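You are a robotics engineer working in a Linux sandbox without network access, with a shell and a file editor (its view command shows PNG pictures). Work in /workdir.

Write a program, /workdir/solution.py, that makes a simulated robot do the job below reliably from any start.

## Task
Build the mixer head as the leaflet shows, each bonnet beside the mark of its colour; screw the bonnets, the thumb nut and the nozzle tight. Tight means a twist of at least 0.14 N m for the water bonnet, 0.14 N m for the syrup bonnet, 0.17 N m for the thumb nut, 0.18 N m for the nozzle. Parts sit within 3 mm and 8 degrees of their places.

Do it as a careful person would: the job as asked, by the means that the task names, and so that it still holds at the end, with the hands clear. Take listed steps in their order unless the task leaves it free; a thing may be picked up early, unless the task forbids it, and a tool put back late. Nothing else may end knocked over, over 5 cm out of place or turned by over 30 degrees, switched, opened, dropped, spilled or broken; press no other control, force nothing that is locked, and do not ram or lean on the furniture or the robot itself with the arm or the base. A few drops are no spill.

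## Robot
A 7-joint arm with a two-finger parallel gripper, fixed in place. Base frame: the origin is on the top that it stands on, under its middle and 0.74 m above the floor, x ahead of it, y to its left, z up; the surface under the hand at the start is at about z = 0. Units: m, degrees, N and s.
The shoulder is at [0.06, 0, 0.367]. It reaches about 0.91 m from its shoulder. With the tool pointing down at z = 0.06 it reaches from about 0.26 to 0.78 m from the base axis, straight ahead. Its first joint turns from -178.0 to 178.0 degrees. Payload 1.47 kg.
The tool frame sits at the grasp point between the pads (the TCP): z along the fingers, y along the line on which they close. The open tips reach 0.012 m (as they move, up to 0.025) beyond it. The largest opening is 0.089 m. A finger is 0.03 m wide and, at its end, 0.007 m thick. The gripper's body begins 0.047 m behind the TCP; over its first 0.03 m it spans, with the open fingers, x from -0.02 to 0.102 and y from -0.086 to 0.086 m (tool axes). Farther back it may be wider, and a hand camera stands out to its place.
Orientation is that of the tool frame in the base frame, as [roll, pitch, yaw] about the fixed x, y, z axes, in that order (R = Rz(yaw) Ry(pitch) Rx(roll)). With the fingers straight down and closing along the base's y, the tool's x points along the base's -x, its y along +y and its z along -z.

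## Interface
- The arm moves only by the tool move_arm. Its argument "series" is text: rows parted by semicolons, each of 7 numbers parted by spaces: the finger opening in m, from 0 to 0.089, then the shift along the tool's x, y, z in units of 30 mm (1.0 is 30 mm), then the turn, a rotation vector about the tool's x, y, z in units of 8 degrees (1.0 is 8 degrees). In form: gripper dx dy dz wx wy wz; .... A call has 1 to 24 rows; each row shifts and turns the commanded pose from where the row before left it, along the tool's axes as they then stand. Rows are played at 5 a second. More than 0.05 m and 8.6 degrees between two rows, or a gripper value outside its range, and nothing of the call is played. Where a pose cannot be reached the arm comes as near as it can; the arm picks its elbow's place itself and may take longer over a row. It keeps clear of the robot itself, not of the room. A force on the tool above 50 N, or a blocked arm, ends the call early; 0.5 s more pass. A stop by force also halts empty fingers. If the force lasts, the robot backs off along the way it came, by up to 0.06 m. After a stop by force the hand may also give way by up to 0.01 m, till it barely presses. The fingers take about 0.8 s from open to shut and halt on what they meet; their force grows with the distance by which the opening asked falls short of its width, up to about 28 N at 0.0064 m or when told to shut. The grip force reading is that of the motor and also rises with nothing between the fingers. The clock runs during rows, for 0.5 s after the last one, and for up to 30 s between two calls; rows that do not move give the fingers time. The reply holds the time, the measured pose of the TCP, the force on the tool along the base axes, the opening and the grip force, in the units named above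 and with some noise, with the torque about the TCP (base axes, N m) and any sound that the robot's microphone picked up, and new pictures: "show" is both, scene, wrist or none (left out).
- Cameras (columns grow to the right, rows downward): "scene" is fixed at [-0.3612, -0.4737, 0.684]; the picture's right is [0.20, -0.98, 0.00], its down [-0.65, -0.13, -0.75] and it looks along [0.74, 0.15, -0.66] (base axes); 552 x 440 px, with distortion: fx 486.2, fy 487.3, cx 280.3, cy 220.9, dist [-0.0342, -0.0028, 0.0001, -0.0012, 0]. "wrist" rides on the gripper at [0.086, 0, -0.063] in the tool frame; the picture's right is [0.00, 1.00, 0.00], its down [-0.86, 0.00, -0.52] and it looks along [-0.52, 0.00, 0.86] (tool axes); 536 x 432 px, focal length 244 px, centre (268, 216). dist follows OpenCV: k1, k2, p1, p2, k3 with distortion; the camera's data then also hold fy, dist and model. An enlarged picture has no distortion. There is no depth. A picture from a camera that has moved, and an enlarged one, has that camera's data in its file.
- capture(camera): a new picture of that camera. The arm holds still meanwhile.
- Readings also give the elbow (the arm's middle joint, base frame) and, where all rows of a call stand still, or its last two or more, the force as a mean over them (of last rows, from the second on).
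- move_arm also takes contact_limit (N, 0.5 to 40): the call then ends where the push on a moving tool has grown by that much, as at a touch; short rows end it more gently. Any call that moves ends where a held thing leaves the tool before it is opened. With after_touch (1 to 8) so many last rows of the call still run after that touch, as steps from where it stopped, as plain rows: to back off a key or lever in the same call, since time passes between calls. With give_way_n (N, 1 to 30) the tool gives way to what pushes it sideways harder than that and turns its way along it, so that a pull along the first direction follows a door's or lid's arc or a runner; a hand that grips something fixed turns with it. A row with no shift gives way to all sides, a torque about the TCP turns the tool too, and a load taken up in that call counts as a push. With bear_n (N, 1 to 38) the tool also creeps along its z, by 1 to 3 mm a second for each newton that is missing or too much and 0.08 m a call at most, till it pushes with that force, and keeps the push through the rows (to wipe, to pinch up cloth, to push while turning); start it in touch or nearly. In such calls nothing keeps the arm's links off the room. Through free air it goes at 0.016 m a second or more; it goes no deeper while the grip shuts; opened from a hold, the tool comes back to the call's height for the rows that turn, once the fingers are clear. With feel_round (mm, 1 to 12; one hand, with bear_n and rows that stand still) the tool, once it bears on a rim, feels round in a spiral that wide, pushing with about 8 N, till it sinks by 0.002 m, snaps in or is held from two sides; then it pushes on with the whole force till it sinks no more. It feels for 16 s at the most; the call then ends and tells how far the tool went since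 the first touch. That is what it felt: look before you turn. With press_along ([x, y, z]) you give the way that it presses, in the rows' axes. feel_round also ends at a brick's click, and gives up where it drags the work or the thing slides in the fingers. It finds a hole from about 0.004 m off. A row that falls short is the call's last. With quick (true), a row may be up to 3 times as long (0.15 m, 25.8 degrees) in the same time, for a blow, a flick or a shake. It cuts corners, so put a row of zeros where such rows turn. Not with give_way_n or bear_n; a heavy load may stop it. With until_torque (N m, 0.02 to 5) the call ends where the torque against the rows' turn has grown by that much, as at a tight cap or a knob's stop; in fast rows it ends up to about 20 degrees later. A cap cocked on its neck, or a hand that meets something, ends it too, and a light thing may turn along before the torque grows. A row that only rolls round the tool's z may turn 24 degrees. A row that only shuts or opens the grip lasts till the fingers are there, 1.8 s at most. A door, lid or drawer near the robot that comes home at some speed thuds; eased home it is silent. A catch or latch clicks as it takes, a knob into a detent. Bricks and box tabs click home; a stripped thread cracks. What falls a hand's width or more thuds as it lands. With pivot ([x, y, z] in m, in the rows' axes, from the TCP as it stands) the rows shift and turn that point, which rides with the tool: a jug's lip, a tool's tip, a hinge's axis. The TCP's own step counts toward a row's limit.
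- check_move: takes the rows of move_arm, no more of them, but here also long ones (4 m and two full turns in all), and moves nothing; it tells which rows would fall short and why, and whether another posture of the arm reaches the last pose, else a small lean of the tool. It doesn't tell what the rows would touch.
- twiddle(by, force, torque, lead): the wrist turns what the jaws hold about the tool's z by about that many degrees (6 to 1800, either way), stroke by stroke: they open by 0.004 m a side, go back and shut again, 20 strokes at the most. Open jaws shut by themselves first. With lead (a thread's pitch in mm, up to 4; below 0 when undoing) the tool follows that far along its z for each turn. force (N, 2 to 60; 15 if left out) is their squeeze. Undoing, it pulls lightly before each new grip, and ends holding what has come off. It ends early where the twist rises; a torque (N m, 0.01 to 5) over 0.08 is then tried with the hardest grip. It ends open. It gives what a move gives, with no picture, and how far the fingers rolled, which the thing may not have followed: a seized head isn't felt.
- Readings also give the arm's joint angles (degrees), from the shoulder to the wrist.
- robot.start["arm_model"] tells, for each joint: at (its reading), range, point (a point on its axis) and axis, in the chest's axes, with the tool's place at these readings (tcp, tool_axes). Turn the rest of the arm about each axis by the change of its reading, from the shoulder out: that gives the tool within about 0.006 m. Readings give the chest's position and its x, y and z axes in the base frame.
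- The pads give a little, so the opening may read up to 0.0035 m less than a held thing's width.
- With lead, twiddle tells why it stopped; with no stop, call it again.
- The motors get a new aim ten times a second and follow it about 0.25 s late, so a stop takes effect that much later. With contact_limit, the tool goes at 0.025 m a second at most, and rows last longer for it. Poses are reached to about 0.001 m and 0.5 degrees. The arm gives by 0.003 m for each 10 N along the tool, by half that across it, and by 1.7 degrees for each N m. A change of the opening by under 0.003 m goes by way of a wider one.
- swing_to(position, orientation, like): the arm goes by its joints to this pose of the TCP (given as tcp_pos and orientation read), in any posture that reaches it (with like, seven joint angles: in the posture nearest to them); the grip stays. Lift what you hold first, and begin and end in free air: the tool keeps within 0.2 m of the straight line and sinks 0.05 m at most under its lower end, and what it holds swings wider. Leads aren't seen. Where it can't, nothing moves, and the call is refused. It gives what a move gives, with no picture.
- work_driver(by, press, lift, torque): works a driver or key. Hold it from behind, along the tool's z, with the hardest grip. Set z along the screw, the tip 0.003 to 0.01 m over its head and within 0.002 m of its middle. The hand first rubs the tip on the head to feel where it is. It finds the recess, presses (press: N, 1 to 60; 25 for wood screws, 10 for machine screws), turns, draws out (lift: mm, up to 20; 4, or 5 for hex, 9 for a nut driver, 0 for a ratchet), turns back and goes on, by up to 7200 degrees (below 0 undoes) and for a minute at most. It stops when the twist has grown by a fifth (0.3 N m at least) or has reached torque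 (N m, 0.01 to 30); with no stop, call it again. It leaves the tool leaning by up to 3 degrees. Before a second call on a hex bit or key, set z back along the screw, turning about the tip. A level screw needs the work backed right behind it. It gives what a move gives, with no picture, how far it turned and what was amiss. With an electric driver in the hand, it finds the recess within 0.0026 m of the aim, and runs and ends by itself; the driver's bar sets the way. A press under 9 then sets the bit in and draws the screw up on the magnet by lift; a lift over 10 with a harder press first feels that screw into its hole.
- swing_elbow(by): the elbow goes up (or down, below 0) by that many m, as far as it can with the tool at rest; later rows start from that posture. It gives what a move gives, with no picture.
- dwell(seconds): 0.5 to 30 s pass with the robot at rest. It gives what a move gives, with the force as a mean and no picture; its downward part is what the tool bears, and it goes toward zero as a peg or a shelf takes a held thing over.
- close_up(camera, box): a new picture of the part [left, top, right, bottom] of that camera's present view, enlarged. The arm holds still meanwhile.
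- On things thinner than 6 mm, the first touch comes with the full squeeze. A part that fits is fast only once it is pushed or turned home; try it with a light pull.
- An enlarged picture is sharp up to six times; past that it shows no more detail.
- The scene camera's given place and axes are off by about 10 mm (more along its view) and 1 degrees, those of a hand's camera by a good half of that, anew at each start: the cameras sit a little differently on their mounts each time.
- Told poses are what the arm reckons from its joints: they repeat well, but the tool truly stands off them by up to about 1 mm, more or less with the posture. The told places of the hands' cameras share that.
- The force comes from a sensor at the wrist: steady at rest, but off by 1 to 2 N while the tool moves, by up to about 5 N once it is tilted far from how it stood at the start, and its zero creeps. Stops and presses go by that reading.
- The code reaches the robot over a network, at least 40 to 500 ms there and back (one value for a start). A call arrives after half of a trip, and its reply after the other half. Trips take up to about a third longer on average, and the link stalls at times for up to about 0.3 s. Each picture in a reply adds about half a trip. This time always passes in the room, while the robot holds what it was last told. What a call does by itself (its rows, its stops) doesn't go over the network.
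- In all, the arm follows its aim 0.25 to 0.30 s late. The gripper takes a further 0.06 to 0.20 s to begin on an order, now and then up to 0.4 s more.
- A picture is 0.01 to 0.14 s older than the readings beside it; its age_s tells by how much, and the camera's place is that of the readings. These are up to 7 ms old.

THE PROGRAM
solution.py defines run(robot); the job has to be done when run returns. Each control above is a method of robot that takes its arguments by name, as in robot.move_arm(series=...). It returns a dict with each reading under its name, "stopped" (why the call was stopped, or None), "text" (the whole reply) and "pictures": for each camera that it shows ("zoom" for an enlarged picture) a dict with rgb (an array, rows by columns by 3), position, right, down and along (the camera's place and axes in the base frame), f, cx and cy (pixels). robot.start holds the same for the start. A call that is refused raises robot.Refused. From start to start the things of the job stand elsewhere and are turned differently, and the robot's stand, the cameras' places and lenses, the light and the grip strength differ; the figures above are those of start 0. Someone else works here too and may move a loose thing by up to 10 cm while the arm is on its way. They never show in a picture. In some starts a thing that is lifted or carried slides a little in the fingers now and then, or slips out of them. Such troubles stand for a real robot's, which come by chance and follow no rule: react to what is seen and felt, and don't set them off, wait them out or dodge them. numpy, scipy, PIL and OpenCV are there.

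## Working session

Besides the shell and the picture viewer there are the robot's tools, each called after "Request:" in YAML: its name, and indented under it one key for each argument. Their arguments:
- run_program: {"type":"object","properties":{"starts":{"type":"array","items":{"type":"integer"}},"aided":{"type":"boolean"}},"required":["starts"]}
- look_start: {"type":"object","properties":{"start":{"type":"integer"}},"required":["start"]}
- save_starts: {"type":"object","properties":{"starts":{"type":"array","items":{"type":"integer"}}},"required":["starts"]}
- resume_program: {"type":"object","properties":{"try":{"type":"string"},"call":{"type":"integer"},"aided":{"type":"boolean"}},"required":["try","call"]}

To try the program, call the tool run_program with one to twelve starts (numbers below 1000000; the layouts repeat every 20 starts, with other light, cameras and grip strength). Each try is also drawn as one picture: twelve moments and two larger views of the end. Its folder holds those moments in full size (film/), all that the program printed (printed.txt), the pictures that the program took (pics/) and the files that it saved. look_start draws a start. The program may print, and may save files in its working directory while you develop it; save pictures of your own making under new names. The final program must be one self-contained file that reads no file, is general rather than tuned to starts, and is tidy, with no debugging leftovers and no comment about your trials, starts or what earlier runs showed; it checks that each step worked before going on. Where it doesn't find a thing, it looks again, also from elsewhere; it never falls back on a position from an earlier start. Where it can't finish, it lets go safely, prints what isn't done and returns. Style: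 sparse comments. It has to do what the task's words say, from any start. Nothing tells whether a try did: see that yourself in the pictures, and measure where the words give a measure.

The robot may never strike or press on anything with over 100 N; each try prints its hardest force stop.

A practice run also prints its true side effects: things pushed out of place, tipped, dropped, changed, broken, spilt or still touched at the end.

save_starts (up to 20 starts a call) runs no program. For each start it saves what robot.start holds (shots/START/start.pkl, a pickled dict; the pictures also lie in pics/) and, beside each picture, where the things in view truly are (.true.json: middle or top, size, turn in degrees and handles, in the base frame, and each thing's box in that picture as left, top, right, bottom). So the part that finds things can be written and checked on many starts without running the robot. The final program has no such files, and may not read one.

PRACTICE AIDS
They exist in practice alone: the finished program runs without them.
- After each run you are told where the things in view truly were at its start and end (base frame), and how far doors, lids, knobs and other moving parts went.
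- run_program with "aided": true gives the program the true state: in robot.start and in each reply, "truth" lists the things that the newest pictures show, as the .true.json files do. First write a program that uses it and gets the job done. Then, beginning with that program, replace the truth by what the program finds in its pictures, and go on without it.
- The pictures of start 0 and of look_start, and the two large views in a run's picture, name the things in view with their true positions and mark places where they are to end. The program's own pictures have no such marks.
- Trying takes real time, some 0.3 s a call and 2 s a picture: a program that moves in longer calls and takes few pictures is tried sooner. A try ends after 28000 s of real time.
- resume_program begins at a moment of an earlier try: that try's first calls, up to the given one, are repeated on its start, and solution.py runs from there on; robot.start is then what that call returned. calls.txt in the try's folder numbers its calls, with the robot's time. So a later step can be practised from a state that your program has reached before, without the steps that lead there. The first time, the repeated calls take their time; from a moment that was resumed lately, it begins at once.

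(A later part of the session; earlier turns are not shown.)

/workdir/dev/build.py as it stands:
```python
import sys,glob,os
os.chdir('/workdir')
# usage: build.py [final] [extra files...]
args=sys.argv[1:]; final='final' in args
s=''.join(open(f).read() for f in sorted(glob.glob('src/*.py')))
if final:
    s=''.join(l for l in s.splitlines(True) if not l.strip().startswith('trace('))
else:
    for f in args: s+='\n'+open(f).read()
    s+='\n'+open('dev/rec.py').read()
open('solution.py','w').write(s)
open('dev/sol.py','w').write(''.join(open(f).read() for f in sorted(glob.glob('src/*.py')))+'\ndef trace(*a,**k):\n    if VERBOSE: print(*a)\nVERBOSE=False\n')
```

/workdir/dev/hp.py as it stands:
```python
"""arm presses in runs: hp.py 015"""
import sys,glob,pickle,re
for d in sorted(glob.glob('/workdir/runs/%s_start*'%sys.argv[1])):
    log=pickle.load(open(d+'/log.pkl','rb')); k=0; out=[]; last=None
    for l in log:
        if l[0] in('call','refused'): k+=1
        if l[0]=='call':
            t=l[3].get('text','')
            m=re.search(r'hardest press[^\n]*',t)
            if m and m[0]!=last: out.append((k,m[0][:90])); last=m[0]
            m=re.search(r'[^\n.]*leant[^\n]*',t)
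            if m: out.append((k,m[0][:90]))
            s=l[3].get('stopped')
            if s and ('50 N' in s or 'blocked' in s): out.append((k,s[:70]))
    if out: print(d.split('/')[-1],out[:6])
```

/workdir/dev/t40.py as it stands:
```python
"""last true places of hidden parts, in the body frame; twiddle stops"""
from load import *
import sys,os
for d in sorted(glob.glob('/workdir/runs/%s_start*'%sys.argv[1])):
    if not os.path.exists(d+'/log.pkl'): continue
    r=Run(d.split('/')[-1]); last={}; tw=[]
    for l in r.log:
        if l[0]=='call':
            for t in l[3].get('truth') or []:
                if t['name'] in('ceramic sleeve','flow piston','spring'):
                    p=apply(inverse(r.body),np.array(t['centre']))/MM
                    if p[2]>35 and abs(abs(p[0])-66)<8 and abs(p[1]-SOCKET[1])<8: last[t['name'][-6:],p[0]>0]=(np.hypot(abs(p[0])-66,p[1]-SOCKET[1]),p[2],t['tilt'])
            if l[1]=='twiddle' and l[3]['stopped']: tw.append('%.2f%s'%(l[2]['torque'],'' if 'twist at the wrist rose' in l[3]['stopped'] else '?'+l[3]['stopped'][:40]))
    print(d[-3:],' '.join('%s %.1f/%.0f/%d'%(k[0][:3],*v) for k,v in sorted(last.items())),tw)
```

Request:
run_program:
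  starts: [1015,1002,319,303,305,309,316,301,306,308]
  aided: true

```text
start 1015: the program ran to its end; ended at 1308 s after 656 calls; force stops 0; side effects: none; picture: runs/025_start1015/film.png
truly, at the start (base frame, m): ceramic sleeve middle [0.338, 0.271, 0.009], turned 132.0 degrees; flow piston middle [0.563, 0.161, 0.022], turned 59.0 degrees; spring middle [0.517, 0.146, 0.01], turned -38.0 degrees; solenoid coil middle [0.735, 0.361, 0.015], turned -8.0 degrees; ceramic sleeve middle [0.142, 0.271, 0.017], turned -143.0 degrees; flow piston middle [0.276, 0.41, 0.022], turned 72.0 degrees; solenoid coil middle [0.612, 0.237, 0.015], turned 171.0 degrees; coil yoke middle [0.74, 0.479, 0.022], turned 45.0 degrees; nozzle seal middle [0.655, 0.403, 0.023], turned 45.0 degrees; diffuser middle [0.453, 0.484, 0.021], turned 33.0 degrees; water bonnet middle [0.32, 0.014, 0.041], turned 151.0 degrees; syrup bonnet middle [0.445, 0.08, 0.041], turned 5.0 degrees; thumb nut middle [0.584, 0.308, 0.008], turned -22.0 degrees; nozzle middle [0.376, 0.424, 0.035], turned 176.0 degrees; regulator parts board middle [0.327, 0.098, 0.006], turned 42.0 degrees
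truly, at the end (base frame, m): solenoid coil middle [0.452, 0.36, 0.055], turned 1.0 degrees; solenoid coil middle [0.418, 0.326, 0.055], turned -167.0 degrees; coil yoke middle [0.435, 0.343, 0.072], turned 45.0 degrees; nozzle seal middle [0.48, 0.298, 0.043], turned 54.0 degrees; diffuser middle [0.481, 0.298, 0.061], turned 5.0 degrees; water bonnet middle [0.431, 0.254, 0.069], turned -169.0 degrees; syrup bonnet middle [0.524, 0.347, 0.069], turned 20.0 degrees; thumb nut middle [0.435, 0.343, 0.082], turned 34.0 degrees; nozzle middle [0.48, 0.298, 0.08], turned 149.0 degrees; regulator parts board middle [0.327, 0.098, 0.006], turned 42.0 degrees; nozzle parts board middle [0.664, 0.49, 0.01], turned 45.0 degrees; mixer head leaflet middle [0.298, 0.62, 0.133], turned 42.0 degrees
The mixer head is built and tight.
real 2166 cpu 88 pics 154

start 1002: the program ran to its end; ended at 1208 s after 684 calls; force stops 0; side effects: none; picture: runs/025_start1002/film.png
truly, at the start (base frame, m): ceramic sleeve middle [0.129, -0.638, 0.017], turned -120.0 degrees; flow piston middle [0.415, -0.432, 0.022], turned -162.0 degrees; spring middle [0.195, -0.258, 0.01], turned 92.0 degrees; solenoid coil middle [0.415, -0.174, 0.015], turned 25.0 degrees; ceramic sleeve middle [0.416, -0.585, 0.017], turned -141.0 degrees; flow piston middle [0.411, -0.657, 0.022], turned 118.0 degrees; spring middle [0.371, -0.449, 0.01], turned -5.0 degrees; solenoid coil middle [0.131, -0.278, 0.015], turned -147.0 degrees; coil yoke middle [0.326, -0.067, 0.022], turned 94.0 degrees; nozzle seal middle [0.327, -0.181, 0.023], turned 94.0 degrees; diffuser middle [0.157, -0.39, 0.021], turned -66.0 degrees; water bonnet middle [0.13, -0.705, 0.029], turned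 -84.0 degrees; syrup bonnet middle [0.156, -0.548, 0.017], turned 42.0 degrees; thumb nut middle [0.217, 0.044, 0.008], turned -139.0 degrees; nozzle middle [0.42, -0.042, 0.035], turned -7.0 degrees; nozzle parts board middle [0.268, -0.117, 0.01], turned 94.0 degrees
truly, at the end (base frame, m): solenoid coil middle [0.215, -0.376, 0.055], turned -22.0 degrees; solenoid coil middle [0.215, -0.425, 0.055], turned -136.0 degrees; coil yoke middle [0.215, -0.4, 0.072], turned 90.0 degrees; nozzle seal middle [0.279, -0.401, 0.043], turned 133.0 degrees; diffuser middle [0.279, -0.4, 0.061], turned -76.0 degrees; water bonnet middle [0.275, -0.466, 0.069], turned -57.0 degrees; syrup bonnet middle [0.275, -0.334, 0.069], turned 120.0 degrees; thumb nut middle [0.215, -0.4, 0.082], turned 91.0 degrees; nozzle middle [0.279, -0.4, 0.08], turned -63.0 degrees; mixer head leaflet middle [-0.056, -0.51, 0.133], turned 75.0 degrees; regulator parts board middle [0.275, -0.67, 0.006], turned 90.0 degrees; nozzle parts board middle [0.268, -0.117, 0.01], turned 94.0 degrees
At the sleeve: the sleeve is not where it was
At the seal: the arm was stopped: the held thing left the tool; the commanded pose is now the measured one
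The mixer head is built and tight.
real 2152 cpu 84 pics 163

start 319: the program ran to its end; ended at 1559 s after 743 calls; force stops 0; side effects: none; picture: runs/025_start319/film.png
truly, at the start (base frame, m): ceramic sleeve middle [0.674, -0.033, 0.017], turned 76.0 degrees; flow piston middle [0.592, 0.193, 0.022], turned 128.0 degrees; spring middle [0.665, 0.075, 0.007], turned 21.0 degrees; solenoid coil middle [0.237, 0.079, 0.027], turned -179.0 degrees; ceramic sleeve middle [0.665, 0.234, 0.017], turned 145.0 degrees; flow piston middle [0.585, -0.027, 0.022], turned 145.0 degrees; spring middle [0.498, 0.259, 0.01], turned 146.0 degrees; solenoid coil middle [0.435, 0.26, 0.015], turned -109.0 degrees; coil yoke middle [0.265, 0.137, 0.022], turned -179.0 degrees; nozzle seal middle [0.378, 0.133, 0.023], turned -179.0 degrees; diffuser middle [0.525, -0.02, 0.021], turned -80.0 degrees; water bonnet middle [0.811, 0.252, 0.029], turned 161.0 degrees; syrup bonnet middle [0.763, 0.086, 0.041], turned -177.0 degrees; thumb nut middle [0.262, 0.27, 0.008], turned 169.0 degrees; nozzle middle [0.381, 0.028, 0.047], turned -89.0 degrees; nozzle parts board middle [0.312, 0.076, 0.01], turned -179.0 degrees
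truly, at the end (base frame, m): solenoid coil middle [0.526, 0.065, 0.055], turned 167.0 degrees; solenoid coil middle [0.574, 0.065, 0.055], turned -142.0 degrees; coil yoke middle [0.55, 0.064, 0.072], turned -180.0 degrees; nozzle seal middle [0.549, 0.129, 0.043], turned 156.0 degrees; diffuser middle [0.55, 0.129, 0.061], turned -70.0 degrees; water bonnet middle [0.616, 0.125, 0.069], turned -87.0 degrees; syrup bonnet middle [0.484, 0.125, 0.069], turned -161.0 degrees; thumb nut middle [0.55, 0.065, 0.082], turned 96.0 degrees; nozzle middle [0.55, 0.129, 0.08], turned -93.0 degrees; nozzle parts board middle [0.312, 0.076, 0.01], turned -179.0 degrees; mixer head leaflet middle [0.527, -0.207, 0.133], turned 176.0 degrees; regulator parts board middle [0.82, 0.125, 0.006], turned 180.0 degrees
The mixer head is built and tight.
real 2391 cpu 124 pics 195

start 303: the program ran to its end; ended at 1354 s after 661 calls; force stops 0; side effects: none; picture: runs/025_start303/film.png
truly, at the start (base frame, m): ceramic sleeve middle [0.422, -0.31, 0.017], turned 59.0 degrees; flow piston middle [0.323, -0.446, 0.022], turned 50.0 degrees; spring middle [0.085, -0.573, 0.01], turned -125.0 degrees; solenoid coil middle [0.424, -0.204, 0.015], turned -145.0 degrees; ceramic sleeve middle [0.213, -0.42, 0.017], turned -32.0 degrees; flow piston middle [0.369, -0.226, 0.022], turned 101.0 degrees; spring middle [0.085, -0.325, 0.01], turned -151.0 degrees; solenoid coil middle [0.12, -0.181, 0.015], turned -116.0 degrees; coil yoke middle [0.321, 0.054, 0.022], turned 90.0 degrees; nozzle seal middle [0.314, -0.059, 0.023], turned 90.0 degrees; diffuser middle [0.204, 0.008, 0.025], turned 90.0 degrees; water bonnet middle [0.195, -0.729, 0.029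], turned 22.0 degrees; syrup bonnet middle [0.131, -0.57, 0.029], turned -97.0 degrees; thumb nut middle [0.414, 0.029, 0.008], turned -113.0 degrees; nozzle middle [0.344, -0.318, 0.038], turned -103.0 degrees; regulator parts board middle [0.279, -0.61, 0.006], turned 91.0 degrees
truly, at the end (base frame, m): solenoid coil middle [0.215, -0.325, 0.055], turned -172.0 degrees; solenoid coil middle [0.215, -0.277, 0.055], turned -103.0 degrees; coil yoke middle [0.214, -0.301, 0.072], turned -90.0 degrees; nozzle seal middle [0.279, -0.301, 0.043], turned 46.0 degrees; diffuser middle [0.278, -0.3, 0.061], turned 33.0 degrees; water bonnet middle [0.275, -0.366, 0.069], turned -79.0 degrees; syrup bonnet middle [0.275, -0.234, 0.069], turned -66.0 degrees; thumb nut middle [0.215, -0.3, 0.082], turned 151.0 degrees; nozzle middle [0.279, -0.3, 0.08], turned -166.0 degrees; mixer head leaflet middle [-0.081, -0.363, 0.133], turned 90.0 degrees; regulator parts board middle [0.279, -0.61, 0.006], turned 91.0 degrees; nozzle parts board middle [0.259, 0.008, 0.01], turned 90.0 degrees
At the coil: the fingers did not close on the coil as they should
The mixer head is built and tight.
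real 2176 cpu 92 pics 160

start 305: the program ran to its end; ended at 1210 s after 677 calls; force stops 0; side effects: none; picture: runs/025_start305/film.png
truly, at the start (base frame, m): ceramic sleeve middle [0.409, -0.551, 0.017], turned 111.0 degrees; flow piston middle [0.42, -0.498, 0.022], turned -114.0 degrees; spring middle [0.201, -0.42, 0.01], turned 174.0 degrees; solenoid coil middle [0.464, -0.123, 0.015], turned 161.0 degrees; ceramic sleeve middle [0.214, -0.483, 0.009], turned -89.0 degrees; flow piston middle [0.291, -0.544, 0.007], turned -159.0 degrees; spring middle [0.199, -0.731, 0.01], turned 170.0 degrees; solenoid coil middle [0.292, -0.121, 0.027], turned 64.0 degrees; coil yoke middle [0.357, -0.119, 0.022], turned 64.0 degrees; nozzle seal middle [0.301, -0.218, 0.023], turned 64.0 degrees; diffuser middle [0.462, -0.261, 0.021], turned 134.0 degrees; water bonnet middle [0.186, -0.619, 0.029], turned -175.0 degrees; syrup bonnet middle [0.254, -0.593, 0.041], turned -41.0 degrees; thumb nut middle [0.26, -0.039, 0.02], turned 154.0 degrees; nozzle middle [0.477, -0.393, 0.035], turned 140.0 degrees; nozzle parts board middle [0.281, -0.132, 0.01], turned 64.0 degrees
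truly, at the end (base frame, m): solenoid coil middle [0.264, -0.376, 0.055], turned 96.0 degrees; solenoid coil middle [0.264, -0.424, 0.055], turned 28.0 degrees; coil yoke middle [0.264, -0.401, 0.072], turned -90.0 degrees; nozzle seal middle [0.328, -0.4, 0.043], turned 51.0 degrees; diffuser middle [0.328, -0.4, 0.061], turned 109.0 degrees; water bonnet middle [0.323, -0.466, 0.069], turned -152.0 degrees; syrup bonnet middle [0.323, -0.334, 0.069], turned -3.0 degrees; thumb nut middle [0.263, -0.4, 0.082], turned 62.0 degrees; nozzle middle [0.327, -0.4, 0.08], turned 104.0 degrees; nozzle parts board middle [0.281, -0.132, 0.01], turned 64.0 degrees; mixer head leaflet middle [-0.016, -0.487, 0.133], turned 101.0 degrees; regulator parts board middle [0.335, -0.688, 0.006], turned 90.0 degrees
The mixer head is built and tight.
real 2159 cpu 88 pics 154

start 309: the program ran to its end; ended at 1129 s after 634 calls; force stops 0; side effects: none; picture: runs/025_start309/film.png
truly, at the start (base frame, m): ceramic sleeve middle [0.037, -0.316, 0.017], turned -43.0 degrees; flow piston middle [0.149, -0.033, 0.022], turned 39.0 degrees; spring middle [0.536, -0.33, 0.01], turned -57.0 degrees; solenoid coil middle [0.834, -0.122, 0.027], turned 11.0 degrees; ceramic sleeve middle [0.46, -0.051, 0.017], turned -93.0 degrees; flow piston middle [0.417, -0.082, 0.022], turned -155.0 degrees; spring middle [0.286, -0.37, 0.01], turned 16.0 degrees; solenoid coil middle [0.504, -0.119, 0.015], turned 86.0 degrees; coil yoke middle [0.815, -0.183, 0.022], turned 11.0 degrees; nozzle seal middle [0.702, -0.197, 0.023], turned 11.0 degrees; diffuser middle [0.591, -0.268, 0.021], turned -127.0 degrees; water bonnet middle [0.318, -0.323, 0.017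], turned 103.0 degrees; syrup bonnet middle [0.311, -0.16, 0.017], turned 25.0 degrees; thumb nut middle [0.822, -0.058, 0.02], turned 101.0 degrees; nozzle middle [0.712, -0.38, 0.035], turned 51.0 degrees; mixer head leaflet middle [0.479, 0.141, 0.133], turned -7.0 degrees
truly, at the end (base frame, m): solenoid coil middle [0.475, -0.165, 0.055], turned 9.0 degrees; solenoid coil middle [0.427, -0.165, 0.055], turned -35.0 degrees; coil yoke middle [0.451, -0.165, 0.072], turned -180.0 degrees; nozzle seal middle [0.451, -0.229, 0.043], turned 25.0 degrees; diffuser middle [0.45, -0.228, 0.061], turned -124.0 degrees; water bonnet middle [0.384, -0.225, 0.069], turned -68.0 degrees; syrup bonnet middle [0.516, -0.225, 0.069], turned 129.0 degrees; thumb nut middle [0.45, -0.165, 0.082], turned 157.0 degrees; nozzle middle [0.45, -0.229, 0.08], turned -79.0 degrees; regulator parts board middle [0.18, -0.225, 0.006], turned 0.0 degrees; mixer head leaflet middle [0.479, 0.141, 0.133], turned -7.0 degrees; nozzle parts board middle [0.759, -0.131, 0.01], turned 11.0 degrees
The mixer head is built and tight.
real 2118 cpu 78 pics 146

start 316: the program ran to its end; ended at 1157 s after 646 calls; force stops 0; side effects: none; picture: runs/025_start316/film.png
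truly, at the start (base frame, m): ceramic sleeve middle [0.371, -0.598, 0.017], turned 164.0 degrees; flow piston middle [0.283, -0.422, 0.007], turned 8.0 degrees; spring middle [0.361, -0.508, 0.01], turned -43.0 degrees; solenoid coil middle [0.227, 0.09, 0.027], turned 93.0 degrees; ceramic sleeve middle [0.122, -0.394, 0.017], turned 52.0 degrees; flow piston middle [0.371, -0.23, 0.022], turned 24.0 degrees; spring middle [0.151, -0.238, 0.01], turned 170.0 degrees; solenoid coil middle [0.412, -0.028, 0.015], turned 76.0 degrees; coil yoke middle [0.285, 0.063, 0.022], turned 93.0 degrees; nozzle seal middle [0.283, -0.05, 0.023], turned 93.0 degrees; diffuser middle [0.122, -0.337, 0.021], turned 29.0 degrees; water bonnet middle [0.133, -0.694, 0.041], turned 30.0 degrees; syrup bonnet middle [0.194, -0.656, 0.041], turned 136.0 degrees; thumb nut middle [0.153, -0.179, 0.008], turned 176.0 degrees; nozzle middle [0.355, -0.328, 0.035], turned -93.0 degrees
truly, at the end (base frame, m): solenoid coil middle [0.215, -0.276, 0.055], turned -8.0 degrees; solenoid coil middle [0.215, -0.324, 0.055], turned 22.0 degrees; coil yoke middle [0.215, -0.301, 0.072], turned -91.0 degrees; nozzle seal middle [0.279, -0.301, 0.043], turned 52.0 degrees; diffuser middle [0.28, -0.3, 0.061], turned 45.0 degrees; water bonnet middle [0.275, -0.366, 0.069], turned 74.0 degrees; syrup bonnet middle [0.275, -0.234, 0.069], turned 176.0 degrees; thumb nut middle [0.215, -0.3, 0.082], turned 150.0 degrees; nozzle middle [0.279, -0.3, 0.08], turned -140.0 degrees; mixer head leaflet middle [-0.073, -0.416, 0.133], turned 79.0 degrees; regulator parts board middle [0.198, -0.604, 0.006], turned 100.0 degrees; nozzle parts board middle [0.225, 0.015, 0.01], turned 93.0 degrees
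At the diffuser: the arm was stopped: stopped in row 9: the held thing left the tool; the commanded pose is now the measured one
The mixer head is built and tight.
real 2137 cpu 85 pics 155

start 301: the program ran to its end; ended at 1130 s after 638 calls; force stops 0; side effects: none; picture: runs/025_start301/film.png
truly, at the start (base frame, m): ceramic sleeve middle [0.288, -0.238, 0.017], turned 168.0 degrees; flow piston middle [0.181, 0.102, 0.022], turned 11.0 degrees; spring middle [0.341, 0.308, 0.01], turned -101.0 degrees; solenoid coil middle [0.622, 0.098, 0.015], turned 142.0 degrees; ceramic sleeve middle [0.34, -0.18, 0.017], turned 104.0 degrees; flow piston middle [0.17, -0.155, 0.022], turned 158.0 degrees; spring middle [0.296, 0.196, 0.01], turned 159.0 degrees; solenoid coil middle [0.636, 0.455, 0.027], turned 47.0 degrees; coil yoke middle [0.698, 0.438, 0.022], turned 47.0 degrees; nozzle seal middle [0.615, 0.361, 0.023], turned 47.0 degrees; diffuser middle [0.7, 0.184, 0.021], turned 164.0 degrees; water bonnet middle [0.322, -0.088, 0.041], turned -30.0 degrees; syrup bonnet middle [0.344, 0.043, 0.029], turned 138.0 degrees; thumb nut middle [0.63, 0.544, 0.02], turned 137.0 degrees; nozzle middle [0.523, 0.101, 0.035], turned -174.0 degrees; mixer head leaflet middle [0.231, 0.445, 0.133], turned 51.0 degrees
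truly, at the end (base frame, m): solenoid coil middle [0.418, 0.185, 0.055], turned 166.0 degrees; solenoid coil middle [0.452, 0.218, 0.055], turned 62.0 degrees; coil yoke middle [0.434, 0.202, 0.072], turned 46.0 degrees; nozzle seal middle [0.48, 0.157, 0.043], turned 55.0 degrees; diffuser middle [0.48, 0.156, 0.061], turned 157.0 degrees; water bonnet middle [0.431, 0.112, 0.069], turned 17.0 degrees; syrup bonnet middle [0.524, 0.206, 0.069], turned 143.0 degrees; thumb nut middle [0.435, 0.202, 0.082], turned -117.0 degrees; nozzle middle [0.48, 0.156, 0.08], turned -140.0 degrees; regulator parts board middle [0.286, -0.032, 0.006], turned 45.0 degrees; mixer head leaflet middle [0.231, 0.445, 0.133], turned 51.0 degrees; nozzle parts board middle [0.622, 0.448, 0.01], turned 47.0 degrees
The mixer head is built and tight.
real 2033 cpu 78 pics 146

start 306: the program ran to its end; ended at 1266 s after 646 calls; force stops 0; side effects: none; picture: runs/025_start306/film.png
truly, at the start (base frame, m): ceramic sleeve middle [0.362, 0.133, 0.017], turned 138.0 degrees; flow piston middle [0.244, 0.189, 0.022], turned 27.0 degrees; spring middle [0.62, 0.181, 0.01], turned -135.0 degrees; solenoid coil middle [0.884, 0.075, 0.027], turned 8.0 degrees; ceramic sleeve middle [0.448, 0.241, 0.017], turned -62.0 degrees; flow piston middle [0.204, -0.118, 0.022], turned 100.0 degrees; spring middle [0.565, -0.075, 0.01], turned -126.0 degrees; solenoid coil middle [0.482, -0.087, 0.015], turned -55.0 degrees; coil yoke middle [0.862, 0.014, 0.022], turned 8.0 degrees; nozzle seal middle [0.749, 0.005, 0.023], turned 8.0 degrees; diffuser middle [0.513, 0.173, 0.021], turned -7.0 degrees; water bonnet middle [0.362, -0.065, 0.029], turned 167.0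 degrees; syrup bonnet middle [0.353, 0.085, 0.023], turned -136.0 degrees; thumb nut middle [0.547, -0.045, 0.012], turned -26.0 degrees; nozzle middle [0.734, 0.109, 0.047], turned 98.0 degrees; regulator parts board middle [0.23, 0.025, 0.006], turned 0.0 degrees
truly, at the end (base frame, m): solenoid coil middle [0.524, 0.086, 0.055], turned -17.0 degrees; solenoid coil middle [0.477, 0.085, 0.055], turned -22.0 degrees; coil yoke middle [0.5, 0.086, 0.072], turned 0.0 degrees; nozzle seal middle [0.5, 0.021, 0.043], turned 81.0 degrees; diffuser middle [0.5, 0.021, 0.061], turned -30.0 degrees; water bonnet middle [0.434, 0.025, 0.069], turned -173.0 degrees; syrup bonnet middle [0.566, 0.025, 0.069], turned 171.0 degrees; thumb nut middle [0.5, 0.085, 0.082], turned -178.0 degrees; nozzle middle [0.5, 0.021, 0.08], turned 77.0 degrees; mixer head leaflet middle [0.413, 0.372, 0.133], turned 1.0 degrees; regulator parts board middle [0.23, 0.025, 0.006], turned 0.0 degrees; nozzle parts board middle [0.809, 0.069, 0.01], turned 8.0 degrees
The mixer head is built and tight.
real 2085 cpu 84 pics 150

start 308: the program ran to its end; ended at 1285 s after 709 calls; force stops 0; side effects: none; picture: runs/025_start308/film.png
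truly, at the start (base frame, m): ceramic sleeve middle [0.631, -0.103, 0.017], turned -53.0 degrees; flow piston middle [0.571, -0.212, 0.022], turned -52.0 degrees; spring middle [0.612, -0.062, 0.01], turned 163.0 degrees; solenoid coil middle [0.217, 0.198, 0.027], turned 116.0 degrees; ceramic sleeve middle [0.548, 0.052, 0.017], turned 32.0 degrees; flow piston middle [0.539, -0.051, 0.022], turned 114.0 degrees; spring middle [0.546, -0.236, 0.01], turned -74.0 degrees; solenoid coil middle [0.243, 0.144, 0.027], turned 116.0 degrees; coil yoke middle [0.281, 0.195, 0.022], turned 116.0 degrees; nozzle seal middle [0.324, 0.09, 0.023], turned 116.0 degrees; diffuser middle [0.195, 0.104, 0.025], turned 116.0 degrees; water bonnet middle [0.662, -0.4, 0.041], turned -50.0 degrees; syrup bonnet middle [0.578, -0.404, 0.016], turned -42.0 degrees; thumb nut middle [0.158, 0.17, 0.02], turned -154.0 degrees; nozzle middle [0.308, -0.123, 0.035], turned 119.0 degrees; mixer head leaflet middle [0.338, -0.393, 0.133], turned 142.0 degrees
truly, at the end (base frame, m): solenoid coil middle [0.418, -0.114, 0.055], turned 32.0 degrees; solenoid coil middle [0.453, -0.148, 0.055], turned 67.0 degrees; coil yoke middle [0.435, -0.131, 0.072], turned -45.0 degrees; nozzle seal middle [0.48, -0.085, 0.043], turned 82.0 degrees; diffuser middle [0.481, -0.085, 0.061], turned 65.0 degrees; water bonnet middle [0.524, -0.135, 0.069], turned -30.0 degrees; syrup bonnet middle [0.431, -0.042, 0.069], turned -129.0 degrees; thumb nut middle [0.435, -0.131, 0.082], turned 152.0 degrees; nozzle middle [0.48, -0.085, 0.08], turned 117.0 degrees; mixer head leaflet middle [0.338, -0.393, 0.133], turned 142.0 degrees; nozzle parts board middle [0.245, 0.128, 0.01], turned 116.0 degrees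; regulator parts board middle [0.7, -0.313, 0.006], turned 139.0 degrees
At the sleeve: the fingers did not close on the sleeve as they should
The mixer head is built and tight.
real 2271 cpu 90 pics 161
```

```bash
cd /workdir && python3 dev/build.py final && python3 -m py_compile solution.py && python3 dev/lint.py; cp solution.py tmp/final_026.py; wc solution.py; ls; ls tries 2>/dev/null | tail -5
```

```text
unused arg eye curves 630
unused arg pose outline 671
unused arg eye outline 671
unused arg pose outline 685
unused arg eye outline 685
False False False 146
  2112  13606 106313 solution.py
__pycache__
dev
pics
runs
shots
solution.py
src
start0
tmp
```

```bash
cd /workdir; cd dev && python3 hp.py 025 2>&1 | tail -30; python3 t40.py 025 2>&1 | tail -30
```

```text
002 pis 1.3/58/0 pis 1.2/58/0 sle 0.9/45/0 sle 1.2/45/0 spr 0.9/81/0 spr 0.7/81/0 ['0.22', '0.22', '0.27', '0.29']
015 pis 0.6/58/0 pis 0.5/58/0 sle 0.9/45/180 sle 0.5/45/0 spr 0.6/81/0 spr 1.2/81/0 ['0.22', '0.22', '0.27', '0.29']
301 pis 0.5/58/0 pis 0.3/58/0 sle 0.5/45/0 sle 0.3/45/0 spr 0.5/81/0 spr 0.3/81/0 ['0.22', '0.22', '0.27', '0.29']
303 pis 0.2/58/0 pis 1.4/58/0 sle 0.2/45/0 sle 0.9/45/0 spr 1.4/81/0 spr 0.9/81/0 ['0.22', '0.22', '0.27', '0.29']
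305 pis 0.9/58/0 pis 0.7/58/0 sle 0.9/45/0 sle 0.7/45/0 spr 0.9/81/0 spr 0.7/81/0 ['0.22', '0.22', '0.27', '0.29']
306 pis 0.5/58/0 pis 0.8/58/0 sle 0.5/45/0 sle 0.8/45/0 spr 0.5/81/0 spr 1.4/81/0 ['0.22', '0.22', '0.27', '0.29']
308 pis 0.5/58/0 pis 0.5/58/0 sle 1.5/45/0 sle 0.5/45/0 spr 1.0/81/0 spr 1.0/81/0 ['0.22', '0.22', '0.27', '0.29']
309 pis 0.1/58/0 pis 0.1/58/0 sle 0.1/45/0 sle 0.1/45/0 spr 0.9/81/0 spr 0.9/81/0 ['0.22', '0.22', '0.27', '0.29']
316 pis 0.3/58/0 pis 0.2/58/0 sle 0.3/45/0 sle 0.2/45/0 spr 1.2/81/0 spr 1.2/81/0 ['0.22', '0.22', '0.27', '0.29']
319 pis 0.1/58/0 pis 1.0/58/0 sle 1.1/45/0 sle 0.1/45/0 spr 0.1/81/180 spr 2.0/81/0 ['0.22', '0.22', '0.27', '0.29']
```

```bash
cd /workdir; grep -n -i "sleeve" solution.py | head -30; cat dev/t40.py
```

```text
781:SLEEVE = Kind("sleeve", Round([(0, 8.4), (0.6, 9), (33.4, 9), (34, 8.4)], [(0, 6.7), (0.6, 6.1), (33.4, 6.1), (34, 6.7)]),
800:PLAIN = (YOKE, NOZZLE, SLEEVE, SPRING)
827:    return [*[Seat(SLEEVE, place, 28, SOCKET_TOP, drop=5) for place in sockets],
915:        return like * (self.dark if kind is DIFFUSER else 1 - 0.7 * self.dark if kind in (SLEEVE, YOKE) else 1)
"""last true places of hidden parts, in the body frame; twiddle stops"""
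from load import *
import sys,os
for d in sorted(glob.glob('/workdir/runs/%s_start*'%sys.argv[1])):
    if not os.path.exists(d+'/log.pkl'): continue
    r=Run(d.split('/')[-1]); last={}; tw=[]
    for l in r.log:
        if l[0]=='call':
            for t in l[3].get('truth') or []:
                if t['name'] in('ceramic sleeve','flow piston','spring'):
                    p=apply(inverse(r.body),np.array(t['centre']))/MM
                    if p[2]>35 and abs(abs(p[0])-66)<8 and abs(p[1]-SOCKET[1])<8: last[t['name'][-6:],p[0]>0]=(np.hypot(abs(p[0])-66,p[1]-SOCKET[1]),p[2],t['tilt'])
            if l[1]=='twiddle' and l[3]['stopped']: tw.append('%.2f%s'%(l[2]['torque'],'' if 'twist at the wrist rose' in l[3]['stopped'] else '?'+l[3]['stopped'][:40]))
    print(d[-3:],' '.join('%s %.1f/%.0f/%d'%(k[0][:3],*v) for k,v in sorted(last.items())),tw)
```

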